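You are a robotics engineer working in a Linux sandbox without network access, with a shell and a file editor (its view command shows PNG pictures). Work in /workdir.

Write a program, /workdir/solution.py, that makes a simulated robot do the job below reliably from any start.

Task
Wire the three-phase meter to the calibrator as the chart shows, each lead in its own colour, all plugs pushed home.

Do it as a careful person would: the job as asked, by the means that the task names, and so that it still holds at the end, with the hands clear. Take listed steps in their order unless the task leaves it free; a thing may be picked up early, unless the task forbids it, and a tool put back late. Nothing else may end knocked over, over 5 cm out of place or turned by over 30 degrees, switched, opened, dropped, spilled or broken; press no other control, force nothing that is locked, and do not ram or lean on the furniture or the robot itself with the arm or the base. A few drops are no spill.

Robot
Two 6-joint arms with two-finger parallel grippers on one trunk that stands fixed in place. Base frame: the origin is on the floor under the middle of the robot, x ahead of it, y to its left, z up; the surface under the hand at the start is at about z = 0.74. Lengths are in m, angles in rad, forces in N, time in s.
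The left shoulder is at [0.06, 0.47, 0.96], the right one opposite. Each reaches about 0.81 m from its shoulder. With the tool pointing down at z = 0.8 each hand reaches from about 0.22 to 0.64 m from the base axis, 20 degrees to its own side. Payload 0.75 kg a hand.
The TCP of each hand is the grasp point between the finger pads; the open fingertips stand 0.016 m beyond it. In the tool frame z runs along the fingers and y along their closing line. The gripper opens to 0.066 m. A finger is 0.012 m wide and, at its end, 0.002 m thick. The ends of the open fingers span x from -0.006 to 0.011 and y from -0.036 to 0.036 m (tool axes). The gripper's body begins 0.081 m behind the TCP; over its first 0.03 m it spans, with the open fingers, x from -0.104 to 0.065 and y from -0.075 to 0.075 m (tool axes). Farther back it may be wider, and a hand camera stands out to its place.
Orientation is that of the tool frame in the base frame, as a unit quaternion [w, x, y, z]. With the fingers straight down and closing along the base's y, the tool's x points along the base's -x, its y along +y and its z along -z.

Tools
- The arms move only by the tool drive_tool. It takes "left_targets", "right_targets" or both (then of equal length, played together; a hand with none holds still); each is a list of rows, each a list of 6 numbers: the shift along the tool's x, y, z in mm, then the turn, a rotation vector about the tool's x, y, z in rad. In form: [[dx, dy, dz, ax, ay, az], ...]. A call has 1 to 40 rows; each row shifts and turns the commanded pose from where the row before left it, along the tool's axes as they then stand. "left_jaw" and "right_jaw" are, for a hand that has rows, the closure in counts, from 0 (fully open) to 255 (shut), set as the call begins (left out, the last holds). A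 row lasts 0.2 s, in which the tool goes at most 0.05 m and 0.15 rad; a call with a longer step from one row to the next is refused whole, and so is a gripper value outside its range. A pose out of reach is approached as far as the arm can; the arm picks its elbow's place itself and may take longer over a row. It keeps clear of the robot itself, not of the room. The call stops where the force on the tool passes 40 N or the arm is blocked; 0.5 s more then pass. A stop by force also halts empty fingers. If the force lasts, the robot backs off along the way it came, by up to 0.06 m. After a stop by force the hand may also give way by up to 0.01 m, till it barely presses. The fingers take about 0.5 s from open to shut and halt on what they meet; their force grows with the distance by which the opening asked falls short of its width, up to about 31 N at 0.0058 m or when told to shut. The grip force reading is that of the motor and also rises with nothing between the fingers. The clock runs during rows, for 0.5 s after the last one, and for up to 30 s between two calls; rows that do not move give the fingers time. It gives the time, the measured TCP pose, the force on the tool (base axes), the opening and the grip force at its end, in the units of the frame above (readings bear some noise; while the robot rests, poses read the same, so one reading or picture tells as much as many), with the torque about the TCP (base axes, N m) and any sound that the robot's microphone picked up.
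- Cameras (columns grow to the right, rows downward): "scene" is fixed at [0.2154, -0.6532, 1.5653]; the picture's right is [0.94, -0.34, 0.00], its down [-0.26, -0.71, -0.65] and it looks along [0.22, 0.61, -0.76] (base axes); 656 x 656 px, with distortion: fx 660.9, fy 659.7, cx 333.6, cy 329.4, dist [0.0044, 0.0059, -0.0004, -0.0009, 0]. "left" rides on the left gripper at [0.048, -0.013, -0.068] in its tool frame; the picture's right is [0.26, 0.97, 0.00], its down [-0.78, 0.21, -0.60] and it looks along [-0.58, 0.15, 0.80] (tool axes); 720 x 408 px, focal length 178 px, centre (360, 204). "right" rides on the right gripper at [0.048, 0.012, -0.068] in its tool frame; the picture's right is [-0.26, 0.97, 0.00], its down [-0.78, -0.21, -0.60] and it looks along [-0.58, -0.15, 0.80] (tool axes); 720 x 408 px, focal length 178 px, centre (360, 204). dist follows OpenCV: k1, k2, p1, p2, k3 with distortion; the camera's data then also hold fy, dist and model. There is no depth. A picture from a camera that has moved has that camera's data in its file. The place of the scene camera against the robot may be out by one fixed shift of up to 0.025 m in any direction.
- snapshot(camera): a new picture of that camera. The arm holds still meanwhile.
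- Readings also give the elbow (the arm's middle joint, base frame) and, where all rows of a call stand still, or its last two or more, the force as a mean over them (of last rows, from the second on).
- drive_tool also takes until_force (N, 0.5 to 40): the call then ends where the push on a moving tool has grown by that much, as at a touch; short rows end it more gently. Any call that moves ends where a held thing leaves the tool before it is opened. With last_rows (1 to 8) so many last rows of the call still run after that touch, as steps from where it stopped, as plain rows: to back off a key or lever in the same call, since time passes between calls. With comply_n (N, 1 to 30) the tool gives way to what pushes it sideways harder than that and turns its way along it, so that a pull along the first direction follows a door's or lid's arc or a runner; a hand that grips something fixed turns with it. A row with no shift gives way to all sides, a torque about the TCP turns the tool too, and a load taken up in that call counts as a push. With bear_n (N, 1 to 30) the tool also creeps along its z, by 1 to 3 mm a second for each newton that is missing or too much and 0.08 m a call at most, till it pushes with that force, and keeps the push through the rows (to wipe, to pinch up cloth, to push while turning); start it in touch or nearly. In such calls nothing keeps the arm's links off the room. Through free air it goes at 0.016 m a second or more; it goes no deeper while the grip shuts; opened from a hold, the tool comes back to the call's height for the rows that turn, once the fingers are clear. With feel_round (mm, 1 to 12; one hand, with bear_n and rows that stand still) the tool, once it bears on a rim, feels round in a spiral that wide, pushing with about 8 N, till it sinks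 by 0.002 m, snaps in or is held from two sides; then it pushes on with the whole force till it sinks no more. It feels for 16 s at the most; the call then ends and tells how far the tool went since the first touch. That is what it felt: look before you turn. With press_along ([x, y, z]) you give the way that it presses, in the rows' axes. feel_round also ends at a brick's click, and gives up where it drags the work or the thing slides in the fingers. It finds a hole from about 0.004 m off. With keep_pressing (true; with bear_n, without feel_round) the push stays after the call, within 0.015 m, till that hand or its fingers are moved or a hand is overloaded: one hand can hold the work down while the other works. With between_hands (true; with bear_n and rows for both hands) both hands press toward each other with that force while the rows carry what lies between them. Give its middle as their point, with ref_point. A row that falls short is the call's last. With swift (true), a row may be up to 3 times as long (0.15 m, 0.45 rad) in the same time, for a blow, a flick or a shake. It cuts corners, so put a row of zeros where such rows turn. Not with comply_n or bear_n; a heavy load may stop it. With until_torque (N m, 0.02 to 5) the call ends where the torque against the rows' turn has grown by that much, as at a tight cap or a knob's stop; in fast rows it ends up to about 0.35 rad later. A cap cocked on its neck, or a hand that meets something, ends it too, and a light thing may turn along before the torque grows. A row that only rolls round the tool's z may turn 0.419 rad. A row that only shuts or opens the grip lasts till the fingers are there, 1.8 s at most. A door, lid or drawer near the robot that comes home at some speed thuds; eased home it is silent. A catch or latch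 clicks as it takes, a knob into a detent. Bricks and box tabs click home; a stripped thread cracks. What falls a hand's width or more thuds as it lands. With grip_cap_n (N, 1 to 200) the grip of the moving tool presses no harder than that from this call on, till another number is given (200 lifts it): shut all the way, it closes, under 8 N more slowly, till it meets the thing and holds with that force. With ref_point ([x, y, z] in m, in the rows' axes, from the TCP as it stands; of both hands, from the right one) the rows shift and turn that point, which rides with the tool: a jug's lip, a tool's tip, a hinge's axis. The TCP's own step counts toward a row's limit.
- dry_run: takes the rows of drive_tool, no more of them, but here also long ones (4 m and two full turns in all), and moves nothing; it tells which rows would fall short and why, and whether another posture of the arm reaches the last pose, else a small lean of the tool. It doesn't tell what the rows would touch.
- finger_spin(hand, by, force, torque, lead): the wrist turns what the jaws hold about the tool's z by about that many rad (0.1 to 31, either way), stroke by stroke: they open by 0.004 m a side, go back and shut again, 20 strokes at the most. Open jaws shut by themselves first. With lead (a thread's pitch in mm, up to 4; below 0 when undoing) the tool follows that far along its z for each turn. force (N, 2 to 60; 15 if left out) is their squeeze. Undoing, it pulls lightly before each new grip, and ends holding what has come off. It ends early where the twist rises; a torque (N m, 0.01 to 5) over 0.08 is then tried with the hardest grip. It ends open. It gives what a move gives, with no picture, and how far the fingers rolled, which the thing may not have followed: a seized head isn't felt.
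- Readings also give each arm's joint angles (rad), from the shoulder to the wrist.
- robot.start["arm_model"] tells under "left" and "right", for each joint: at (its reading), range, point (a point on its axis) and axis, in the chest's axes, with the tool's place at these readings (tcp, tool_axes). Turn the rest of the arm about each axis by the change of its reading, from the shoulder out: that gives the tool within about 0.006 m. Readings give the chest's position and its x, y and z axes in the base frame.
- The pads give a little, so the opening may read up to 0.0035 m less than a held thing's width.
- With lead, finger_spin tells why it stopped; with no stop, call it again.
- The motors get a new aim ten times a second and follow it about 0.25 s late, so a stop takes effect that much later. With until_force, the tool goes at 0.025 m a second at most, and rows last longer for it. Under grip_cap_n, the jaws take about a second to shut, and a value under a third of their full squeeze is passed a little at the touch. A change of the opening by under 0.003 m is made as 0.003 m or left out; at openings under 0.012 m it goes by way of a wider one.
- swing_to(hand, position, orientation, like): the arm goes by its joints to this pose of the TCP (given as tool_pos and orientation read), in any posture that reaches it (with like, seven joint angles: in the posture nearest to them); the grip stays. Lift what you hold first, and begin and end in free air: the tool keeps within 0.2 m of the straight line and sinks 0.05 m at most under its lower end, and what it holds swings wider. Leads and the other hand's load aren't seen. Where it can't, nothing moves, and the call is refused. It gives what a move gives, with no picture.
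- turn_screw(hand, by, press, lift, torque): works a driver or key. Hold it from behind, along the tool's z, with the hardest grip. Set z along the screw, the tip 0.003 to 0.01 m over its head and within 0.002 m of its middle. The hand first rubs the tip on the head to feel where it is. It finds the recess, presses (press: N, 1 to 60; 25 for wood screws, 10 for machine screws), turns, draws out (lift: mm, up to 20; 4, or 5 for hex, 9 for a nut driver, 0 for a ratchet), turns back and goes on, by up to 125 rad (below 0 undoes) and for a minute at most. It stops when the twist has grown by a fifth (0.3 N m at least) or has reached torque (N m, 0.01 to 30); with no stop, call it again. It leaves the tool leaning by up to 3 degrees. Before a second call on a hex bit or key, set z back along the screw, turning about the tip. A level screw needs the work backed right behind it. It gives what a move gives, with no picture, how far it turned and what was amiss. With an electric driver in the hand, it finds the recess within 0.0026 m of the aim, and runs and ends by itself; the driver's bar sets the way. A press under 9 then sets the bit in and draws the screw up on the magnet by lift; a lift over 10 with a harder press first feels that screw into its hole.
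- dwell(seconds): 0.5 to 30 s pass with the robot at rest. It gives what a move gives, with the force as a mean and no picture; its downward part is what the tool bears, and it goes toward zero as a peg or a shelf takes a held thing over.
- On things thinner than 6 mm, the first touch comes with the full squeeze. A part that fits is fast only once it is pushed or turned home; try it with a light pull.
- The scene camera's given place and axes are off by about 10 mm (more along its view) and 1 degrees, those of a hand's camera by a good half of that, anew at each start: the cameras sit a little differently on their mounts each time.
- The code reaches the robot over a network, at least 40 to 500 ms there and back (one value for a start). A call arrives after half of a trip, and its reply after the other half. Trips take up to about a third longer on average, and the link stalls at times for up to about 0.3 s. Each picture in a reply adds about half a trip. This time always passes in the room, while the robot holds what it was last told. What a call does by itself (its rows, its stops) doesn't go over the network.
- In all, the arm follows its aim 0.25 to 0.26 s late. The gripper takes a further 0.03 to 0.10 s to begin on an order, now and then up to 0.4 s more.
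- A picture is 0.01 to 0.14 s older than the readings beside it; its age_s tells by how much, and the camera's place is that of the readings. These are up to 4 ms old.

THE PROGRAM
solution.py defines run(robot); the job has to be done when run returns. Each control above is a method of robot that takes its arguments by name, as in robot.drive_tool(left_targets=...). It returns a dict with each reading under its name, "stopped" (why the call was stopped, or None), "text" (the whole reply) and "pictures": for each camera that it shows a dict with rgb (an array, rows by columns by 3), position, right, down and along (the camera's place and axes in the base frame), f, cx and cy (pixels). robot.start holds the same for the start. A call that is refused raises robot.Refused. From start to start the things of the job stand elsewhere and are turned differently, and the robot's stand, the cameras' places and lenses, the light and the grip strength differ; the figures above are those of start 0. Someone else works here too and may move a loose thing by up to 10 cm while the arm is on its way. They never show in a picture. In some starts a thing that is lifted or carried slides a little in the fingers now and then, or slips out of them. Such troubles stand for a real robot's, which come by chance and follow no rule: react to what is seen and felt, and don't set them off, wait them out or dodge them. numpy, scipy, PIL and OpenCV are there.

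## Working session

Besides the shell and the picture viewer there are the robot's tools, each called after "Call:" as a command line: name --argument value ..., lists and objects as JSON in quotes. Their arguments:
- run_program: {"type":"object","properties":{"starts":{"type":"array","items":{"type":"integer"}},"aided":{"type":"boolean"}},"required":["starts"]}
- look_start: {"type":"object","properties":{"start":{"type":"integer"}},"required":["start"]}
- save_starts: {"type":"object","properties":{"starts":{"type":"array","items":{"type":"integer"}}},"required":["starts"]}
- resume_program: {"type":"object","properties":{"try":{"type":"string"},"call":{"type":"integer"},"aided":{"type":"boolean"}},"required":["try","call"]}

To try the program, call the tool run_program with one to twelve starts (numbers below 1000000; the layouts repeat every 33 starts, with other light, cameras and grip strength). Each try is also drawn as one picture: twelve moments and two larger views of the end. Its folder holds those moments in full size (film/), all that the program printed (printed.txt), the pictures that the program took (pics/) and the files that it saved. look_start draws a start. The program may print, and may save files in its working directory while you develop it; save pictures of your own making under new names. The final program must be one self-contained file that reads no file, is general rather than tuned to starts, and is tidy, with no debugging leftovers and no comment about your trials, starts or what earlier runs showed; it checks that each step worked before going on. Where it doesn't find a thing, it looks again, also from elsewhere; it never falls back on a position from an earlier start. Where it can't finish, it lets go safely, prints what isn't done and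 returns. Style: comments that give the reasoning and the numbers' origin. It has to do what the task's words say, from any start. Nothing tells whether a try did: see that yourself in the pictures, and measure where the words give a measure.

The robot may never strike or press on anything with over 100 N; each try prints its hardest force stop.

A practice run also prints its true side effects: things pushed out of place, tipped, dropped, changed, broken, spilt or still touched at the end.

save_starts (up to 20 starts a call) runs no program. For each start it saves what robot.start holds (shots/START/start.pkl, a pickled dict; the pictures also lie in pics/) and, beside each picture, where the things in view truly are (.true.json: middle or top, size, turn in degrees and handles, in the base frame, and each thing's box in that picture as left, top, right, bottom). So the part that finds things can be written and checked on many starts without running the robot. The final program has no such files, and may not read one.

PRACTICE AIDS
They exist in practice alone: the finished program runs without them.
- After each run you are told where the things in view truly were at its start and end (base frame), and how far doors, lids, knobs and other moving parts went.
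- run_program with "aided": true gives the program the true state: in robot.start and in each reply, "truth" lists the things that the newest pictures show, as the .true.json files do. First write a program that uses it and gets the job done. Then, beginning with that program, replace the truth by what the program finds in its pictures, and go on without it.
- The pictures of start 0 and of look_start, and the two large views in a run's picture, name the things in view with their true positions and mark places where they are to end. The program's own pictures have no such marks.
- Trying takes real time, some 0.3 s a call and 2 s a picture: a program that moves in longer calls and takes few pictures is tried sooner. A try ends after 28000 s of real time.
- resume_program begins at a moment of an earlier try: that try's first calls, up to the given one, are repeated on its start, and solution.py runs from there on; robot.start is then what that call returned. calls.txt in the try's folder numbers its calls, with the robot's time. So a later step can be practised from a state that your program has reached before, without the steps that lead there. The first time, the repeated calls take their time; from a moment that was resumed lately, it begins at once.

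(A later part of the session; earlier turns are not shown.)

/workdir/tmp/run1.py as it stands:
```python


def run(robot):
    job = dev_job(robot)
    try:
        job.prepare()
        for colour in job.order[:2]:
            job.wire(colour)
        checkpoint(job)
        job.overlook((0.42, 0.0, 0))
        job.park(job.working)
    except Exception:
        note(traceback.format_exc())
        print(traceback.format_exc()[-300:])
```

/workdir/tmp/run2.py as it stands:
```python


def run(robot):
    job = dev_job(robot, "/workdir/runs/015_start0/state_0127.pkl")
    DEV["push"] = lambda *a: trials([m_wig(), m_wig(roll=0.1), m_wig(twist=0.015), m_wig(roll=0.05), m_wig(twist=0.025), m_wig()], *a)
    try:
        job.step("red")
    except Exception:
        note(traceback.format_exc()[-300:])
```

```bash
cd /workdir; cat build.sh; wc -l src/* tmp/devhook.py tmp/exp.py tmp/run1.py tmp/run2.py dev.py; cat src/10_geom.py src/20_shot.py src/30_arm.py
```

```text
#!/bin/sh
# usage: build.sh [extra dev file appended]
cd /workdir; cat src/*.py $@ > solution.py; python -m py_compile solution.py
  108 src/10_geom.py
  159 src/20_shot.py
  175 src/30_arm.py
  183 src/40_rings.py
   59 src/50_chart.py
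  141 src/60_plugs.py
   85 src/70_plan.py
  380 src/80_job.py
   85 tmp/devhook.py
   83 tmp/exp.py
   14 tmp/run1.py
    9 tmp/run2.py
   72 dev.py
 1553 total
import itertools

import cv2
import numpy as np
from scipy.optimize import least_squares, linear_sum_assignment
from scipy.spatial import ConvexHull
from scipy.spatial.transform import Rotation

MM = 0.001
HANDS = ("left", "right")
SIDE = {"left": 1, "right": -1}
UP = np.array([0.0, 0.0, 1.0])
OPEN = 66 * MM


class Trouble(Exception):
    """A step that didn't work out."""


# ------------------------------------------------------------------ geometry

def turn(vector):
    return Rotation.from_rotvec(vector).as_matrix()


def turn_of(matrix):
    return Rotation.from_matrix(matrix).as_rotvec()


def frame(position=(0, 0, 0), axes=np.eye(3)):
    T = np.eye(4)
    T[:3, :3], T[:3, 3] = axes, position
    return T


def inverse(T):
    return frame(-T[:3, :3].T @ T[:3, 3], T[:3, :3].T)


def nudge(T, d):
    """T shifted by d[:3] and turned by d[3:], both in its own axes."""
    return T @ frame(d[:3], turn(d[3:]))


def apply(T, points):
    return np.asarray(points) @ T[:3, :3].T + T[:3, 3]


def box(*spans):
    """The corners of a box, or the points of a grid, from their x, y and z in mm."""
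    return MM * np.array(list(itertools.product(*spans)), float)


def apart(A, B):
    return np.linalg.norm(A[:3, 3] - B[:3, 3])


def heading(T):
    return np.arctan2(T[1, 0], T[0, 0])


def wrap(angle):
    return (angle + np.pi) % (2 * np.pi) - np.pi


def solve(misfit, spread, x=None, rounds=10, doubt=3.0):
    """Least squares for unknowns that are expected within about spread of zero.

    misfit is in units of its noise; beyond doubt a measurement loses its say (Cauchy weights)."""
    spread = np.asarray(spread, float)
    x = np.zeros(len(spread)) if x is None else np.array(x, float)
    for _ in range(rounds):
        r = misfit(x)
        J = np.array([(misfit(x + 1e-3 * d) - r) / 1e-3 for d in np.diag(spread)])
        weighted = J / (1 + (r / doubt) ** 2)
        step = -np.linalg.solve(weighted @ J.T + np.eye(len(x)), weighted @ r + x / spread)
        x += step * spread
        if np.abs(step).max() < 0.01:
            break
    return x


# ---------------------------------------------------------------- the fingers
# Tool axes, y counted from the finger's face; fitted to the fingers' outlines in the hand cameras.

WEDGE = MM * np.array([[-1.8, 0.13, 15.6], [8.55, 0.13, 16.1], [-2, 1.5, 15.6], [6.9, 1.5, 16.1],
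                       [-16.75, 4.2, -27], [20.5, 4.2, -27], [-13, 20.9, -27], [16.55, 20.9, -27]])
KNUCKLE = np.vstack([WEDGE[4:], MM * np.array(
    [[x, y, z] for x, z in ((24, -42), (29, -48), (29.5, -54), (25, -59), (21, -62), (-28, -62))
     for y in (3, 22.5)])])
CARRIAGE = box((-29, 21), (0, 24), (-58, -90))


def finger_solids(gap, parts=(WEDGE, KNUCKLE, CARRIAGE)):
    return [(part + [0, gap / 2, 0]) * [1, side, 1] for side in (1, -1) for part in parts]


def crosses(planes, origin, points):
    """Whether the line of sight from origin to each point passes through a convex solid."""
    along = (points - origin) @ planes[:, :3].T
    along = np.where(np.abs(along) < 1e-12, 1e-12, along)
    t = -(planes[:, :3] @ origin + planes[:, 3]) / along
    enter = np.maximum(np.where(along < 0, t, 0).max(-1), 0)
    return enter < np.minimum(np.where(along > 0, t, 1).min(-1), 1)


def faces(solid):
    return np.unique(ConvexHull(solid).equations.round(7), axis=0)


# ------------------------------------------------------------------- pictures

def sample(image, uv):
    """Bilinear samples of an image at any array of pixel positions."""
    flat = np.clip(np.nan_to_num(uv.reshape(-1, 2)), -5000, 5000).astype(np.float32)
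    padded = np.vstack([flat, np.zeros((512 - len(flat) % 512, 2), np.float32)])
    out = cv2.remap(image, padded.reshape(-1, 512, 2), None, cv2.INTER_LINEAR,
                    borderMode=cv2.BORDER_REPLICATE)
    return out.reshape((-1,) + image.shape[2:])[:len(flat)].reshape(uv.shape[:-1] + image.shape[2:])


def find_edges(image, uv, normal, reach):
    """Along each normal, how many pixels off the image rises most steeply, and by how much."""
    s = np.arange(-reach - 1.5, reach + 1.51, 0.5)
    line = uv[:, None] + s[None, :, None] * normal[:, None]
    across = (normal[:, ::-1] * [1, -1])[:, None]
    profile = sum(sample(image, line + k * across) for k in (-1, 0, 1)) / 3
    rise, s = profile[:, 4:] - profile[:, :-4], s[2:-2]
    k = np.clip(np.argmax(rise * np.exp(-0.5 * (s / (1.2 * reach)) ** 2), 1), 1, len(s) - 2)
    a, b, c = (rise[np.arange(len(k)), k + d] for d in (-1, 0, 1))
    return s[k] + 0.5 * np.clip(0.5 * (a - c) / np.minimum(a - 2 * b + c, -1e-6), -1, 1), b


def roundness(image, valid, patterns):
    """For each pattern of concentric circles (radius, weight), how well the edges round each
    pixel follow it, up to 1. Edge directions go in as doubled angles, so that dark on light
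    and light on dark count alike."""
    image = cv2.GaussianBlur(image, (0, 0), 0.7)
    gx, gy = (cv2.Sobel(image, cv2.CV_32F, *d) / 8 for d in ((1, 0), (0, 1)))
    weight = valid / ((gx * gx + gy * gy).sum(2) + 15)
    cos2, sin2 = (gx * gx - gy * gy).sum(2) * weight, 2 * (gx * gy).sum(2) * weight
    dy, dx = np.mgrid[-16:17, -16:17]
    r, phi = np.hypot(dx, dy), np.arctan2(dy, dx)
    scores = []
    for pattern in patterns:
        circles = [np.exp(-0.5 * ((r - radius) / 0.8) ** 2) * (r > 0) for radius, _ in pattern]
        kernel = sum(share * circle / circle.sum() for circle, (_, share) in zip(circles, pattern))
        scores.append(cv2.filter2D(cos2, -1, kernel * np.cos(2 * phi))
                      + cv2.filter2D(sin2, -1, kernel * np.sin(2 * phi)))
    return np.array(scores)


def peak(score):
    """Row and column of the highest score, to a fraction of a cell."""
    i, j = np.unravel_index(np.argmax(score), score.shape)
    if not (0 < i < score.shape[0] - 1 and 0 < j < score.shape[1] - 1):
        return None
    return np.array([k + 0.5 * (a - c) / min(a - 2 * b + c, -1e-9)
                     for k, (a, b, c) in ((i, score[i - 1:i + 2, j]), (j, score[i, j - 1:j + 2]))])


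class Shot:
    """A hand camera's picture, with the joint angles and the finger gap that it was taken at."""

    def __init__(self, picture, arm, joints):
        self.rgb = picture["rgb"].astype(np.float32)
        self.f = picture["f"]
        self.middle = np.array([picture["cx"], picture["cy"]]) - 0.5
        self.arm, self.joints, self.gap = arm, joints, arm.gap
        self.fingers = [faces(solid) for solid in finger_solids(self.gap)]
        self.locate()

    def locate(self):
        self.hand, self.mount = self.arm.pose(self.joints), self.arm.mount()

    @property
    def camera(self):
        return self.hand @ self.mount

    def pixels(self, points, camera=None):
        q = apply(inverse(self.camera if camera is None else camera), points)
        return self.middle + self.f * q[..., :2] / np.maximum(q[..., 2:], 1e-4)

    def rays(self, uv):
        d = (np.asarray(uv) - self.middle) / self.f
        return np.concatenate([d, np.ones(d.shape[:-1] + (1,))], -1) @ self.camera[:3, :3].T

    def inside(self, uv):
        return ((uv > 3) & (uv < np.array(self.rgb.shape[1::-1]) - 4)).all(-1)

    def visible(self, points, margin=0.0):
        """Points in the picture that no finger, grown by margin, hides."""
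        local = apply(inverse(self.hand), points)
        seen = self.inside(self.pixels(points))
        for planes in self.fingers:
            seen &= ~crosses(planes - [0, 0, 0, margin], self.mount[:3, 3], local)
        return seen

    def outline(self, solids, spacing):
        """Points on the outline of a union of convex solids, their outward normals in the
        picture, and the solid and the two corners that each comes from."""
        hulls = []
        for solid in solids:
            uv = self.pixels(solid)
            order = cv2.convexHull(uv.astype(np.float32), returnPoints=False)[:, 0]
            edge = uv[np.roll(order, -1)] - uv[order]
            length = np.maximum(np.linalg.norm(edge, axis=1), 1e-9)
            normal = edge[:, ::-1] * [1, -1] / length[:, None]
            normal *= np.sign(((uv[order] - uv.mean(0)) * normal).sum(1))[:, None]
            hulls.append((order, uv[order], length, normal))
        found = []
        for k, (solid, (order, _, length, normal)) in enumerate(zip(solids, hulls)):
            run = np.r_[0, np.cumsum(length)]
            at = np.arange(spacing / 2, run[-1], spacing)
            e = np.searchsorted(run, at) - 1
            t = ((at - run[e]) / length[e])[:, None]
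            i, j = order[e], np.roll(order, -1)[e]
            points = solid[i] * (1 - t) + solid[j] * t
            beside = self.pixels(points) + normal[e]
            free = np.ones(len(at), bool)
            for other, (_, corners, _, normals) in enumerate(hulls):
                if other != k:
                    free &= (beside @ normals.T - (corners * normals).sum(1)).max(1) > 0
            found.append(np.c_[points, normal[e], np.full(len(at), k), i, j][free])
        found = np.vstack(found)
        return found[:, :3], found[:, 3:5], found[:, 5:].astype(int)


def find_fingers(arm, shots):
    """Sets the camera's place on the hand from the outline of the dark fingertips, and returns
    the misfit of that outline, in pixels, as a function of the camera's pose on the hand."""
    images = [np.log(shot.rgb.mean(2) + 30) for shot in shots]

    def tips(shot):
        shot.locate()
        solids = [apply(shot.hand, s) for s in finger_solids(shot.gap, [WEDGE])]
        points, normal, source = shot.outline(solids, 4)
        keep = (source[:, 1:].min(1) < 4) & shot.inside(shot.pixels(points))
        return apply(inverse(shot.hand), points[keep]), normal[keep]

    def misfit(mount):
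        return np.concatenate([((shot.pixels(points, mount) - uv) * normal).sum(1)
                               for shot, points, normal, uv in seen])

    # The mount is off by about 6 mm: try shifts of up to three times that.
    shifts = box(*[range(-18, 19, 2)] * 3)
    contrast = np.zeros(len(shifts))
    arm.errors[12:] = 0
    for shot, image in zip(shots, images):
        points, normal = (a[::2] for a in tips(shot))
        uv = shot.pixels(points - shifts[:, None], arm.nominal)
        soft = cv2.GaussianBlur(image, (0, 0), 2)
        contrast += (sample(soft, uv + 3 * normal) - sample(soft, uv - 3 * normal)).mean(1)
    arm.errors[12:15] = arm.nominal[:3, :3].T @ shifts[np.argmax(contrast)]
    for reach in (6, 4, 2, 2):
        seen = []
        for shot, image in zip(shots, images):
            points, normal = tips(shot)
            uv = shot.pixels(points, shot.mount)
            offset, rise = find_edges(image, uv, normal, reach)
            ok = rise > 0.15
            seen.append((shot, points[ok], normal[ok], (uv + offset[:, None] * normal)[ok]))
        arm.errors[12:] = solve(lambda d: misfit(nudge(arm.nominal, d)) / (reach / 2),
                                arm.SPREAD[12:], arm.errors[12:], doubt=0.5)
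    if (np.abs(misfit(arm.mount())) < 0.7).sum() < 60:
        raise Trouble(f"the {arm.name} camera doesn't show the fingertips clearly")
    return misfit


# ------------------------------------------------------------- arm kinematics

MOVING = [0, 1, 3, 4, 5, 6]     # the readings list seven joints; the third is fixed


class Chain:
    """Kinematics of one arm from robot.start["arm_model"]."""

    def __init__(self, model, chest):
        self.at = np.array(model["at"])[MOVING]
        self.limits = np.array(model["range"])[MOVING]
        self.points = apply(chest, np.array(model["point"])[MOVING])
        axes = np.array(model["axis"])[MOVING] @ chest[:3, :3].T
        self.axes = axes / np.linalg.norm(axes, axis=1)[:, None]
        self.skew = np.array([np.cross(np.eye(3), axis) for axis in self.axes])
        self.tool = chest @ frame(model["tcp"], turn(turn_of(np.array(model["tool_axes"]).T)))

    def forward(self, q, jacobian=False):
        a = (q - self.at)[:, None, None]
        turns = np.eye(3) + np.sin(a) * self.skew + (1 - np.cos(a)) * self.skew @ self.skew
        R, t, axes, points = np.eye(3), np.zeros(3), [], []
        for axis, point, Q in zip(self.axes, self.points, turns):
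            axes.append(R @ axis)
            points.append(R @ point + t)
            R, t = R @ Q, t + R @ (point - Q @ point)
        T = frame(t, R) @ self.tool
        if not jacobian:
            return T
        return T, np.vstack([np.cross(axes, T[:3, 3] - points).T, np.transpose(axes)])

    def joints(self, target, q):
        """The joint angles nearest to q that give this pose, and whether they truly do."""
        q = np.array(q, float)
        for _ in range(40):
            T, J = self.forward(q, True)
            error = np.r_[target[:3, 3] - T[:3, 3], turn_of(target[:3, :3] @ T[:3, :3].T)]
            if np.abs(error).max() < 1e-5:
                return q, bool(((q > self.limits[:, 0]) & (q < self.limits[:, 1])).all())
            step = np.linalg.solve(J.T @ J + 1e-5 * np.eye(6), J.T @ error)
            q += step / max(1, np.abs(step).max() / 0.3)
        return q, False


class Arm:
    """One arm with its camera. All poses are true ones, in the room, unless called read."""

    # Expected sizes of what the readings don't tell: the joints' zeros, the place of the arm's
    # foot, the place of the hand on its flange and the pose of the camera on the hand.
    SPREAD = np.r_[0.02, 0.01, 0.01, [0.04] * 3, [5 * MM] * 3, [MM] * 3, [6 * MM] * 3, [0.009] * 3]
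    # How far each joint's aim must lead before friction lets it move (rad, measured, rounded down).
    PLAY = np.array([4.5, 12, 6, 2, 2, 4]) * 1e-3
    STIFFNESS = 170.0       # N m per rad that a joint falls short of its aim (measured)

    def __init__(self, robot, name):
        self.robot, self.name, self.side = robot, name, SIDE[name]
        start = robot.start
        self.chain = Chain(start["arm_model"][name],
                           frame(start["chest position"], np.array(start["chest axes"]).T))
        self.errors = np.zeros(len(self.SPREAD))
        self.sag = np.zeros(6)          # where the joints rest, friction aside, against their aim
        self.lead = np.zeros(6)
        self.take(start)
        self.aim, self.q_aim, self.q_rest = self.read, self.q, self.q
        self.nominal = inverse(self.read) @ camera_frame(start["pictures"][name])

    def take(self, reply):
        w, x, y, z = reply[self.name + "_orientation"]
        self.read = frame(reply[self.name + "_tool_pos"], Rotation.from_quat([x, y, z, w]).as_matrix())
        self.q = self.chain.joints(self.read, np.array(reply[self.name + "_joint angles"])[MOVING])[0]
        self.gap = reply[self.name + "_grip_width"]
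        self.force = np.array(reply.get(self.name + "_mean force", reply[self.name + "_wrist_force"]))

    def pose(self, q=None, errors=None):
        e = self.errors if errors is None else errors
        return frame(e[6:9]) @ self.chain.forward((self.q if q is None else q) + e[:6]) @ frame(e[9:12])

    def mount(self, errors=None):
        return nudge(self.nominal, (self.errors if errors is None else errors)[12:])

    def joints_for(self, pose, near=None):
        e = self.errors
        q, reached = self.chain.joints(frame(-e[6:9]) @ pose @ frame(-e[9:12]),
                                       (self.q if near is None else near) + e[:6])
        return q - e[:6], reached

    def ease(self, pose):
        """How freely the arm can move at a pose: 0.08 at best, 0 when stretched or out of reach."""
        q, reached = self.joints_for(pose, self.q_rest)
        if not reached or q[4] < 0:     # past the straight wrist it would have to flip over
            return 0.0
        J = self.chain.forward(q, True)[1] * np.repeat([1, 0.25], 3)[:, None]
        return np.linalg.svd(J, compute_uv=False)[-1]

    def look(self):
        return self.shot(self.robot.snapshot(camera=self.name)["pictures"][self.name])

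    def shot(self, picture):
        q = self.chain.joints(camera_frame(picture) @ inverse(self.nominal), self.q)[0]
        return Shot(picture, self, q)

    def drive(self, aims, gap=None):
        """Lead the arm's aim through these joint angles, one row each, and set the fingers."""
        jaw = {} if gap is None else {self.name + "_jaw": int(round(255 * (1 - gap / OPEN)))}
        for first in range(0, len(aims), 40):
            poses = [self.aim] + [self.chain.forward(q) for q in aims[first:first + 40]]
            steps = [inverse(a) @ b for a, b in zip(poses, poses[1:])]
            rows = [np.r_[T[:3, 3] / MM, turn_of(T[:3, :3])].tolist() for T in steps]
            reply = self.robot.drive_tool(**{self.name + "_targets": rows}, **jaw)
            self.take(reply)
            self.aim, self.q_aim = poses[-1], aims[first:first + 40][-1]
            if reply["stopped"]:
                self.aim, self.q_aim = self.read, self.q     # a stop drops the rest of the aim
                raise Trouble(f"the {self.name} arm was stopped: {reply['stopped']}")

    def move(self, *poses, gap=None, stride=30 * MM, learn=True):
        """Go in straight lines through these poses, at most stride a row, and end slowly, since
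        a quick stop overshoots. Each joint's aim leads by its play in the way that it turns."""
        path = [self.q]
        for pose in straight([self.pose(), *poses], stride):
            q, reached = self.joints_for(pose, path[-1])
            if not reached or np.abs(q - path[-1]).max() > 0.6:
                raise Trouble(f"the {self.name} arm can't reach {pose[:3, 3].round(3)}")
            path.append(q)
        path = np.array(path)
        aims = []
        for before, q in zip(path, path[1:]):
            self.lead = np.clip(self.lead + (q - before) / 0.004, -1, 1)
            aims.append(q + self.lead * self.PLAY - self.sag)
        self.drive(aims, gap)
        if learn:
            self.sag += 0.45 * (self.q - path[-1])      # under half, as the aim jitters by a millimetre

    def set_fingers(self, gap):
        self.drive([self.q_aim] * 3, gap)

    def press(self, pose, force, rows):
        """Aim for a pose, and past it by as much as it takes to bear on it with this force."""
        q = self.joints_for(pose)[0]
        torque = self.chain.forward(q, True)[1][:3].T @ force
        aim = q + self.lead * self.PLAY - self.sag + torque / self.STIFFNESS
        self.drive(list(np.linspace(self.q_aim, aim, rows + 1)[1:]) + [aim] * 3)

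    def relax(self):
        """Stop bearing on anything, where the hand is."""
        self.lead[:] = 0
        self.press(self.pose(), np.zeros(3), 4)


def camera_frame(picture):
    axes = np.array([picture["right"], picture["down"], picture["along"]]).T
    return frame(picture["position"], turn(turn_of(axes)))


def straight(poses, stride):
    """Poses a row apart along straight lines; a turn of 1 rad counts as 0.25 m. The rows
    shrink toward the end by halves, down to 2.5 mm."""
    steps = [(b[:3, 3] - a[:3, 3], turn_of(b[:3, :3] @ a[:3, :3].T)) for a, b in zip(poses, poses[1:])]
    run = np.cumsum([0] + [max(np.linalg.norm(d), 0.25 * np.linalg.norm(w), 1e-6) for d, w in steps])
    left, row = [0.0], 2.5 * MM
    while left[-1] + row < run[-1]:
        left.append(left[-1] + row)
        row = min(2 * row, stride)
    for s in run[-1] - np.array(left[::-1]):
        k = min(np.searchsorted(run, s), len(steps)) - 1
        t = (s - run[k]) / (run[k + 1] - run[k])
        yield frame(poses[k][:3, 3] + t * steps[k][0], turn(t * steps[k][1]) @ poses[k][:3, :3])


def hand_at(position, tilt=0.0, yaw=0.0, roll=0.0):
    """A hand pose: fingers down, tipped forward by tilt, rolled about the way ahead, then
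    turned about the vertical (degrees)."""
    axes = Rotation.from_euler("ZXY", [yaw, roll, -tilt], degrees=True).as_matrix()
    return frame(position, axes @ np.diag([-1.0, 1.0, -1.0]))
```

```bash
cd /workdir; cat src/80_job.py
```

```text
# -------------------------------------------------------------------- the job

PUSH = 26.0         # N: push fits take up to 24; the fingers hold about 30 along the plug
SLACK = 0.31        # how far apart the plugs of a 0.4 m lead can be before one drags the other


class Job:
    def __init__(self, robot):
        self.arms = [Arm(robot, name) for name in HANDS]
        self.bench = Bench()
        self.wiring = {}                                # colour: socket on each unit
        self.seated = set()                             # (colour, unit)
        self.loose = {colour: [] for colour in COLOURS}     # plugs where they were last seen
        self.working = None

    # ------------------------------------------------------------ getting about

    def park(self, arm):
        """Up and out to its own side, clear of the table and of the other arm."""
        now = arm.pose()
        arm.move(lifted(now, max(TABLE + 0.19 - now[2, 3], 0)), hand_at((0.33, 0.33 * arm.side, 1.02), 10))

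    def use(self, arm):
        """One arm works at a time."""
        if self.working not in (arm, None):
            self.park(self.working)
        self.working = arm

    def travel(self, arm, hand, gap=None):
        """Takes an empty hand over everything on the table (0.09 m high at most) to a pose."""
        self.use(arm)
        now, level = arm.pose(), self.bench.mat + 0.13
        arm.move(lifted(now, max(level - now[2, 3], 0)), lifted(hand, max(level - hand[2, 3], 0)), hand, gap=gap)

    def carry(self, arm, hand):
        """Takes a plug to a pose in front of the units, low, so that its lead stays on the mat,
        yet over the plugs in their sockets."""
        middle = self.bench.middle

        def in_front(pose):
            x, _, z = apply(inverse(middle), pose[:3, 3])
            return frame(middle[:3, :3] @ [min(-0.10 - x, 0), 0, max(0.08 - z, 0)]) @ pose

        now = arm.pose()
        arm.move(lifted(now, in_front(now)[2, 3] - now[2, 3]), in_front(now), in_front(hand), hand, stride=18 * MM)

    def obstacles(self, but=None):
        middle = self.bench.middle
        plugs = [self.home(*end) for end in self.seated] + sum(self.loose.values(), [])
        return ([(self.bench.unit(unit), CASES[unit], 8 * MM) for unit in self.bench.places]
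                + [(middle, wall, 6 * MM) for wall in WALLS]
                + [(plug, PLUG_BOX, 3 * MM) for plug in plugs if but is None or apart(plug, but) > 12 * MM])

    def home(self, colour, unit):
        """The pose of a plug that is pushed home."""
        return self.bench.socket(unit, self.wiring[colour][unit]) @ frame((-FRONT, 0, 0))

    # ------------------------------------------------------------------ looking

    def calibrate(self, arm):
        """Finds the camera's place on the hand, the units, and the errors of the arm's readings."""
        bench, side = self.bench, arm.side
        self.use(arm)
        for attempt, place in enumerate([(0.40, 0.12, 0.88), (0.38, 0.04, 0.88), (0.40, 0.2, 0.88)]):
            arm.move(hand_at(np.multiply(place, (1, side, 1))), gap=40 * MM)
            shots = [arm.look()]
            arm.set_fingers(27 * MM)
            try:
                bench.fingers[arm] = find_fingers(arm, shots + [arm.look()])
                break
            except Trouble:
                if attempt == 2:
                    raise
        seen = False
        for x, y, z, yaw in ((0.41, 0.02, 0.87, 0), (0.39, 0.04, 0.9, -25), (0.39, 0.1, 0.9, 25),
                             (0.36, 0.0, 0.92, 0), (0.42, 0.2, 0.88, 0)):
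            arm.move(hand_at((x, side * y, z), 50, side * yaw), gap=OPEN)
            if bench.discover(arm.look()):
                seen = True
                bench.adjust()
            if seen and len(bench.places) == 2:
                break
        else:
            raise Trouble(f"the {arm.name} camera doesn't find both rows of sockets")
        # Views that turn every joint a good deal: distance from the panels, y, height, tilt, yaw, roll.
        views = [(0.10, 0.10, 0.18, 45, -30, 0), (0.10, 0.0, 0.11, 30, 30, 0), (0.08, 0.05, 0.09, 25, 0, -25),
                 (0.08, 0.12, 0.09, 25, 0, 20), (0.055, 0.08, 0.09, 5, 0, 0), (0.065, 0.16, 0.08, 35, -40, 0),
                 (0.12, 0.03, 0.07, 30, -50, 0), (0.065, 0.04, 0.08, 25, 0, 0), (0.09, 0.22, 0.08, 25, -20, 0)]
        shots = []
        for back, y, z, tilt, yaw, roll in views:
            hand = hand_at((bench.middle[0, 3] - back, side * y, bench.mat + z), tilt, side * yaw, side * roll)
            if arm.ease(hand) > 0.02:
                arm.move(hand)
                shots.append(arm.look())
                bench.measure(shots[-1], 12 * MM if len(shots) < 5 else 6 * MM)
                bench.adjust()
        for shot in shots:
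            shot.locate()
            bench.measure(shot, 3 * MM)
        misfit = np.concatenate([r for shot, r in bench.adjust().items() if shot.arm is arm])
        note("calibrated", arm.name, len(misfit) // 2, np.percentile(np.abs(misfit), [50, 90]), arm.errors * 1000)
        if (np.abs(misfit) < 0.7).sum() < 40:
            raise Trouble(f"the {arm.name} camera's views of the sockets don't agree")

    def learn_wiring(self):
        """Reads the chart till two views agree."""
        bench, readings = self.bench, []
        for arm in self.arms[::-1] if self.working is self.arms[1] else self.arms:
            for back, y, z, tilt in ((0.025, 0.02, 0.25, 60), (0.05, 0.0, 0.28, 62), (0.04, 0.07, 0.26, 55)):
                self.travel(arm, hand_at((bench.middle[0, 3] - back, arm.side * y, bench.mat + z), tilt), OPEN)
                wiring = read_chart(arm.look(), bench)
                note("chart", wiring)
                if wiring and wiring in readings:
                    self.wiring = wiring
                    return
                readings.append(wiring)
        raise Trouble("the chart can't be read")

    def overlook(self, point, arm=None):
        """A picture of the mat round a point, from as near as a hand gets to being over it."""
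        if arm is None:
            arm = self.working if abs(point[1]) < 0.06 else self.arms[int(point[1] < 0)]
        for short in np.arange(0, 0.3, 0.02):
            hand = hand_at((point[0] - 0.02 - short / 2, point[1] + np.sign(arm.side * 0.3 - point[1]) * short / 2,
                            self.bench.mat + 0.135), 0)
            if arm.ease(hand) > 0.04:
                break
        self.travel(arm, hand, OPEN)
        return arm.look()

    def spot_plugs(self, shot, colour):
        """Updates the loose plugs of a colour from a picture; returns those that it shows."""
        eye = shot.camera[:3, 3]
        plugs = [plug for plug in Sight(shot, self.bench, colour).lying()
                 if not any(crosses(faces(apply(self.home(*end), 1.5 * PLUG_BOX)), eye, plug[:3, 3])
                            for end in self.seated)]
        return plugs

    def find(self, colour, count):
        """So many loose plugs of a colour: sought where they were last seen, then all over."""
        middle = self.bench.middle
        points = [plug[:3, 3] for plug in self.loose[colour]]
        sweep = [apply(middle, (x, y, 0)) for x in (-0.13, 0.03) for y in np.arange(-0.33, 0.34, 0.11)
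                 if x < 0 or abs(y) > 0.25]
        sweep.sort(key=lambda point: min((np.linalg.norm(point - last) for last in points), default=point[1]))
        found = []
        for point in points + sweep:
            if any(np.linalg.norm(plug[:3, 3] - point) < 15 * MM for plug in found):
                continue
            for plug in self.spot_plugs(self.overlook(point), colour):
                if all(apart(plug, other) > 12 * MM for other in found):
                    found.append(plug)
            if len(found) >= count:
                self.loose[colour] = sorted(found[:count], key=lambda plug: -plug[1, 3])
                note("found", colour, *self.loose[colour])
                return self.loose[colour]
        raise Trouble(f"a {colour} plug isn't to be found")

    def list_leads(self):
        """The colours in the order to work in: side by side, the lead nearest the units first,
        so that none is drawn across another that still waits."""
        middle = self.bench.middle
        for side in (1, -1):
            for y in (0.29, 0.35):
                shot = self.overlook(apply(middle, (0.02, side * y, 0)))
                for colour in COLOURS:
                    self.loose[colour] += [plug for plug in self.spot_plugs(shot, colour)
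                                           if all(apart(plug, other) > 12 * MM for other in self.loose[colour])]

        def turn_of_lead(colour):
            y = np.mean([apply(inverse(middle), plug[:3, 3])[1] for plug in self.loose[colour]] or [-1])
            return y < 0, abs(y)

        return sorted(COLOURS, key=turn_of_lead)

    # ------------------------------------------------------------------ handling

    def pick(self, arm, colour, plug, hand, target):
        """Takes a plug up from the mat; returns its pose in the hand."""
        bench = self.bench
        self.travel(arm, backed(hand, 45 * MM), 30 * MM)
        arm.move(backed(hand, 30 * MM), stride=5 * MM)
        seen = Sight(arm.look(), bench, colour).lying(near=plug)
        if not seen:
            raise Trouble(f"the {colour} plug isn't where it was seen")
        note("close", colour, seen[0], inverse(plug) @ seen[0])
        plug = seen[0]
        cost, closer = best_grasp(arm, plug, target, self.obstacles(but=plug), bench.mat)
        if cost == np.inf:
            raise Trouble(f"there is no room to take the {colour} plug")
        if np.linalg.norm(turn_of(closer[:3, :3].T @ hand[:3, :3])) > 0.08 or apart(closer, hand) > 5 * MM:
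            arm.move(backed(closer, 30 * MM), stride=8 * MM)
        # Short steps in one direction, since each tells where the joints come to rest.
        for height in (22, 14, 7):
            arm.move(backed(closer, height * MM), gap=GAP, stride=5 * MM)
        arm.move(closer, stride=4 * MM, learn=False)
        miss = apply(inverse(closer), arm.pose()[:3, 3])
        note("down", miss * 1000, arm.force, "tilt/roll", np.degrees(np.arcsin(closer[2, :2])), cost)
        if miss[2] < -4 * MM:
            arm.move(backed(closer, 35 * MM), stride=8 * MM, learn=False)
            raise Trouble(f"the fingers met something beside the {colour} plug")
        arm.set_fingers(0)
        grip = grip_of(arm.pose(), plug)
        width = arm.gap
        note("shut", width, grip)
        if not THICK - 3.5 * MM < width < THICK + 1 * MM:
            arm.set_fingers(GAP)
            arm.move(backed(closer, 35 * MM), stride=8 * MM, learn=False)
            raise Trouble(f"the fingers shut to {width / MM:.1f} mm on the {colour} plug")
        self.loose[colour] = [other for other in self.loose[colour] if apart(other, plug) > 12 * MM]
        arm.move(backed(closer, 35 * MM), stride=8 * MM, learn=False)
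        return grip

    def check_grip(self, arm, colour, grip):
        """The held plug's pose in the hand as the camera shows it: it may have slid or fallen."""
        if arm.gap < 3 * MM:
            raise Trouble(f"the {colour} plug has slipped out of the fingers")
        shot = arm.look()
        sight, expected = Sight(shot, self.bench, colour), shot.hand @ grip
        plug, agree = sight.fit(expected, [1.5 * MM, 0.2 * MM, 0.05 * MM, 0.01, 0.002, 0.005])
        note("in hand", colour, inverse(expected) @ plug, agree, arm.gap)
        if agree < 0.75:
            poses = [nudge(expected, [0, 0, 0, 0, pitch, 0]) for pitch in np.radians(range(-40, 41, 4))]
            start = sight.search(poses, box(range(-16, 17), [0], range(-8, 9)))
            other = sight.fit(start, [2 * MM, 0.3 * MM, 2 * MM, 0.02, 0.08, 0.01])
            note("in hand 2", colour, inverse(expected) @ other[0], other[1])
            plug, agree = max((plug, agree), other, key=lambda pair: pair[1])
        if agree < 0.5:
            raise Trouble(f"the {colour} plug isn't seen between the fingers")
        return inverse(shot.hand) @ plug

    def insert(self, arm, colour, unit, grip):
        home = self.home(colour, unit)
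        way = home[:3, 0]

        def short(distance, height=0.0):
            return frame(height * UP - distance * way) @ hand

        hand = best_hold(arm, grip, home, self.obstacles())[1]
        self.carry(arm, short(75 * MM, 25 * MM))
        grip = self.check_grip(arm, colour, grip)
        cost, hand = best_hold(arm, grip, home, self.obstacles())
        if cost == np.inf:
            raise Trouble(f"the {colour} plug sits too badly in the fingers to be put in")
        # The pin is 15 mm long: glide up to 4 mm from the panel, then half of it in, gently.
        arm.move(short(45 * MM, 8 * MM), stride=8 * MM)
        for distance in (36, 30, 25, 20):
            arm.move(short(distance * MM), stride=5 * MM)
            note("glide", inverse(home) @ arm.pose() @ grip, arm.force)
        arm.press(short(9 * MM), 3 * way, 5)
        left = (hand - arm.pose())[:3, 3] @ way
        note("enter", inverse(home) @ arm.pose() @ grip, arm.force, "tilt/roll", np.degrees(np.arcsin(hand[2, :2])), cost)
        if left > 13.5 * MM:
            arm.move(short(35 * MM), stride=5 * MM, learn=False)
            raise Trouble(f"the {colour} plug's pin missed its socket")
        self.held = (colour, unit, grip, hand, home)
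        checkpoint(self)
        if DEV.get("push"):
            return DEV["push"](self, arm, colour, unit, grip, hand, home)
        force = 0.8 * PUSH * way
        for rows in (8, 3, 3, 3):
            arm.press(hand, force, rows)
            note("push", inverse(home) @ arm.pose() @ grip, arm.force, force)
            if -arm.force @ way > PUSH - 2:
                break
            force = force + 0.8 * (PUSH * way + arm.force)
        arm.relax()
        note("relaxed", inverse(home) @ arm.pose() @ grip, arm.force)
        arm.set_fingers(GAP - 2 * MM)
        arm.move(backed(arm.pose(), 30 * MM), stride=6 * MM, learn=False)
        arm.move(frame(-20 * MM * way) @ backed(hand, 35 * MM), gap=45 * MM, stride=8 * MM)
        sight = Sight(arm.look(), self.bench, colour)
        start = sight.search([home], box(np.arange(-18, 3, 0.5), [0], [0]))
        plug, agree = sight.fit(start, [2 * MM, 0.3 * MM, 0.3 * MM, 0.2, 0.03, 0.03])
        note("seated", colour, unit, inverse(home) @ plug, agree)
        self.seated.add((colour, unit))

    def lay(self, arm, colour, grip, spot):
        hand = best_hold(arm, grip, spot, self.obstacles())[1]
        self.carry(arm, lifted(hand, 40 * MM))
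        grip = self.check_grip(arm, colour, grip)
        hand = best_hold(arm, grip, spot, self.obstacles())[1]
        hand = lifted(hand, max(MM - clearance(hand, self.bench.middle, FLOOR), 0))
        arm.move(lifted(hand, 12 * MM), stride=8 * MM)
        arm.move(hand, stride=4 * MM, learn=False)
        note("laid", colour, arm.pose() @ grip, arm.force)
        arm.set_fingers(GAP)
        arm.move(backed(hand, 35 * MM), stride=8 * MM, learn=False)
        self.loose[colour].append(spot)

    # ------------------------------------------------------------------ deciding

    def who_takes(self, plug, target):
        """(awkwardness, hand, arm) of the best way to take a plug to target in one go."""
        obstacles = self.obstacles(but=plug)
        return min((best_grasp(arm, plug, target, obstacles, self.bench.mat) + (arm,) for arm in self.arms),
                   key=lambda way: way[0])

    def choose_spot(self, arm, colour, plug, home, other):
        """Where on the mat to lay a plug for the arm that reaches its socket."""
        middle = self.bench.middle
        shot = self.overlook((middle[0, 3] - 0.15, 0.0, 0), arm)
        clutter = Sight(shot, self.bench, colour).clutter()
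        onward = np.sign(home[1, 3] - plug[1, 3])
        print_of_hand = box(range(-26, 31, 2), range(-20, 21, 2), [0])
        weight = np.exp(-0.5 * (print_of_hand[:, :2] ** 2).sum(1) / (16 * MM) ** 2)
        spots = []
        for x, y, yaw in itertools.product(np.arange(-0.2, -0.095, 0.01), np.arange(-0.14, 0.141, 0.01), range(-60, 61, 15)):
            spot = frame((middle[0, 3] + x, y, self.bench.mat + THICK / 2), turn(np.radians(yaw) * UP))
            cells = (apply(inverse(middle) @ spot, print_of_hand)[:, 1::-1] - [MAT[1][0], MAT[0][0]]) / MM
            covered = sample(clutter, cells) @ weight / weight.sum()
            drag = max(apart(spot, other) - SLACK, 0)
            spots.append((250 * covered + 150 * drag + 0.15 * abs(yaw - 35 * onward), covered, spot))
        best = (np.inf, None)
        obstacles = self.obstacles(but=plug)
        hand = best_grasp(arm, plug, None, obstacles, self.bench.mat)[1]
        for cost, covered, spot in sorted(spots, key=lambda entry: entry[0]):
            if cost > best[0] - 8:
                break
            # Let go, the plug turns a little with its lead: leave room for that.
            taker = self.arms[1 - self.arms.index(arm)] if arm.ease(hand_at(home[:3, 3], 25, 0, 10 * -arm.side)) < 0.04 else arm
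            turned = [hand_on(nudge(spot, [0, 0, 0, 0, 0, a]), 22, -6 * taker.side, self.bench.mat) for a in (-0.45, 0.45)]
            ease = min(taker.ease(h) for h in turned)
            if ease > 0.04:
                cost += 600 * max(0.065 - ease, 0) + best_hold(arm, grip_of(hand, plug), spot, obstacles)[0]
                if cost < best[0]:
                    best = (cost, spot, covered)
        if best[1] is None:
            raise Trouble(f"there is no place to lay the {colour} plug")
        note("spot", best[1], best[0], best[2], clutter=clutter)
        return best[1]

    def step(self, colour):
        """Moves one plug of a lead: into its socket if it can, else within reach of the other arm."""
        units = sorted((unit for unit in (CALIBRATOR, METER) if (colour, unit) not in self.seated),
                       key=lambda unit: -self.bench.unit(unit)[1, 3])
        # The left plug goes to the left unit, so that the lead isn't crossed over itself.
        plugs = dict(zip(units, self.find(colour, len(units))))
        options = []
        for unit, plug in plugs.items():
            home, other = self.home(colour, unit), plugs.get(1 - unit, self.home(colour, 1 - unit))
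            crossing = len(units) == 2 and (home[1, 3] - other[1, 3]) * (1 if unit == units[0] else -1) < -0.06
            aside = len(units) == 2 and apply(inverse(self.bench.middle), other[:3, 3])[0] > -0.06
            dragging = aside and apart(home, other) > SLACK
            cost, hand, arm = self.who_takes(plug, home)
            rank = 0 if cost < np.inf and not (crossing or dragging) else 1 if cost == np.inf else 2
            options.append(((rank, crossing, apart(home, other)), unit, plug, home, other, hand, arm))
        (rank, _, _), unit, plug, home, other, hand, arm = min(options, key=lambda option: option[0])
        note("step", colour, unit, [option[0] for option in options], arm.name)
        if rank != 1:
            self.insert(arm, colour, unit, self.pick(arm, colour, plug, hand, home))
            return
        cost, hand, arm = self.who_takes(plug, None)
        if cost == np.inf:
            raise Trouble(f"no hand can take the {colour} plug where it lies")
        spot = self.choose_spot(arm, colour, plug, home, other)
        hand = best_grasp(arm, plug, spot, self.obstacles(but=plug), self.bench.mat)[1]
        self.lay(arm, colour, self.pick(arm, colour, plug, hand, spot), spot)

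    def prepare(self):
        self.park(self.arms[0])
        for arm in self.arms[::-1]:
            self.calibrate(arm)
        self.learn_wiring()
        self.order = self.list_leads()
        note("order", self.order, [len(v) for v in self.loose.values()])

    def wire(self, colour):
        for _ in range(6):
            if {(colour, CALIBRATOR), (colour, METER)} <= self.seated:
                return
            checkpoint(self)
            try:
                self.step(colour)
            except Trouble as trouble:
                print(trouble)
                note("TROUBLE", trouble)
                return
```

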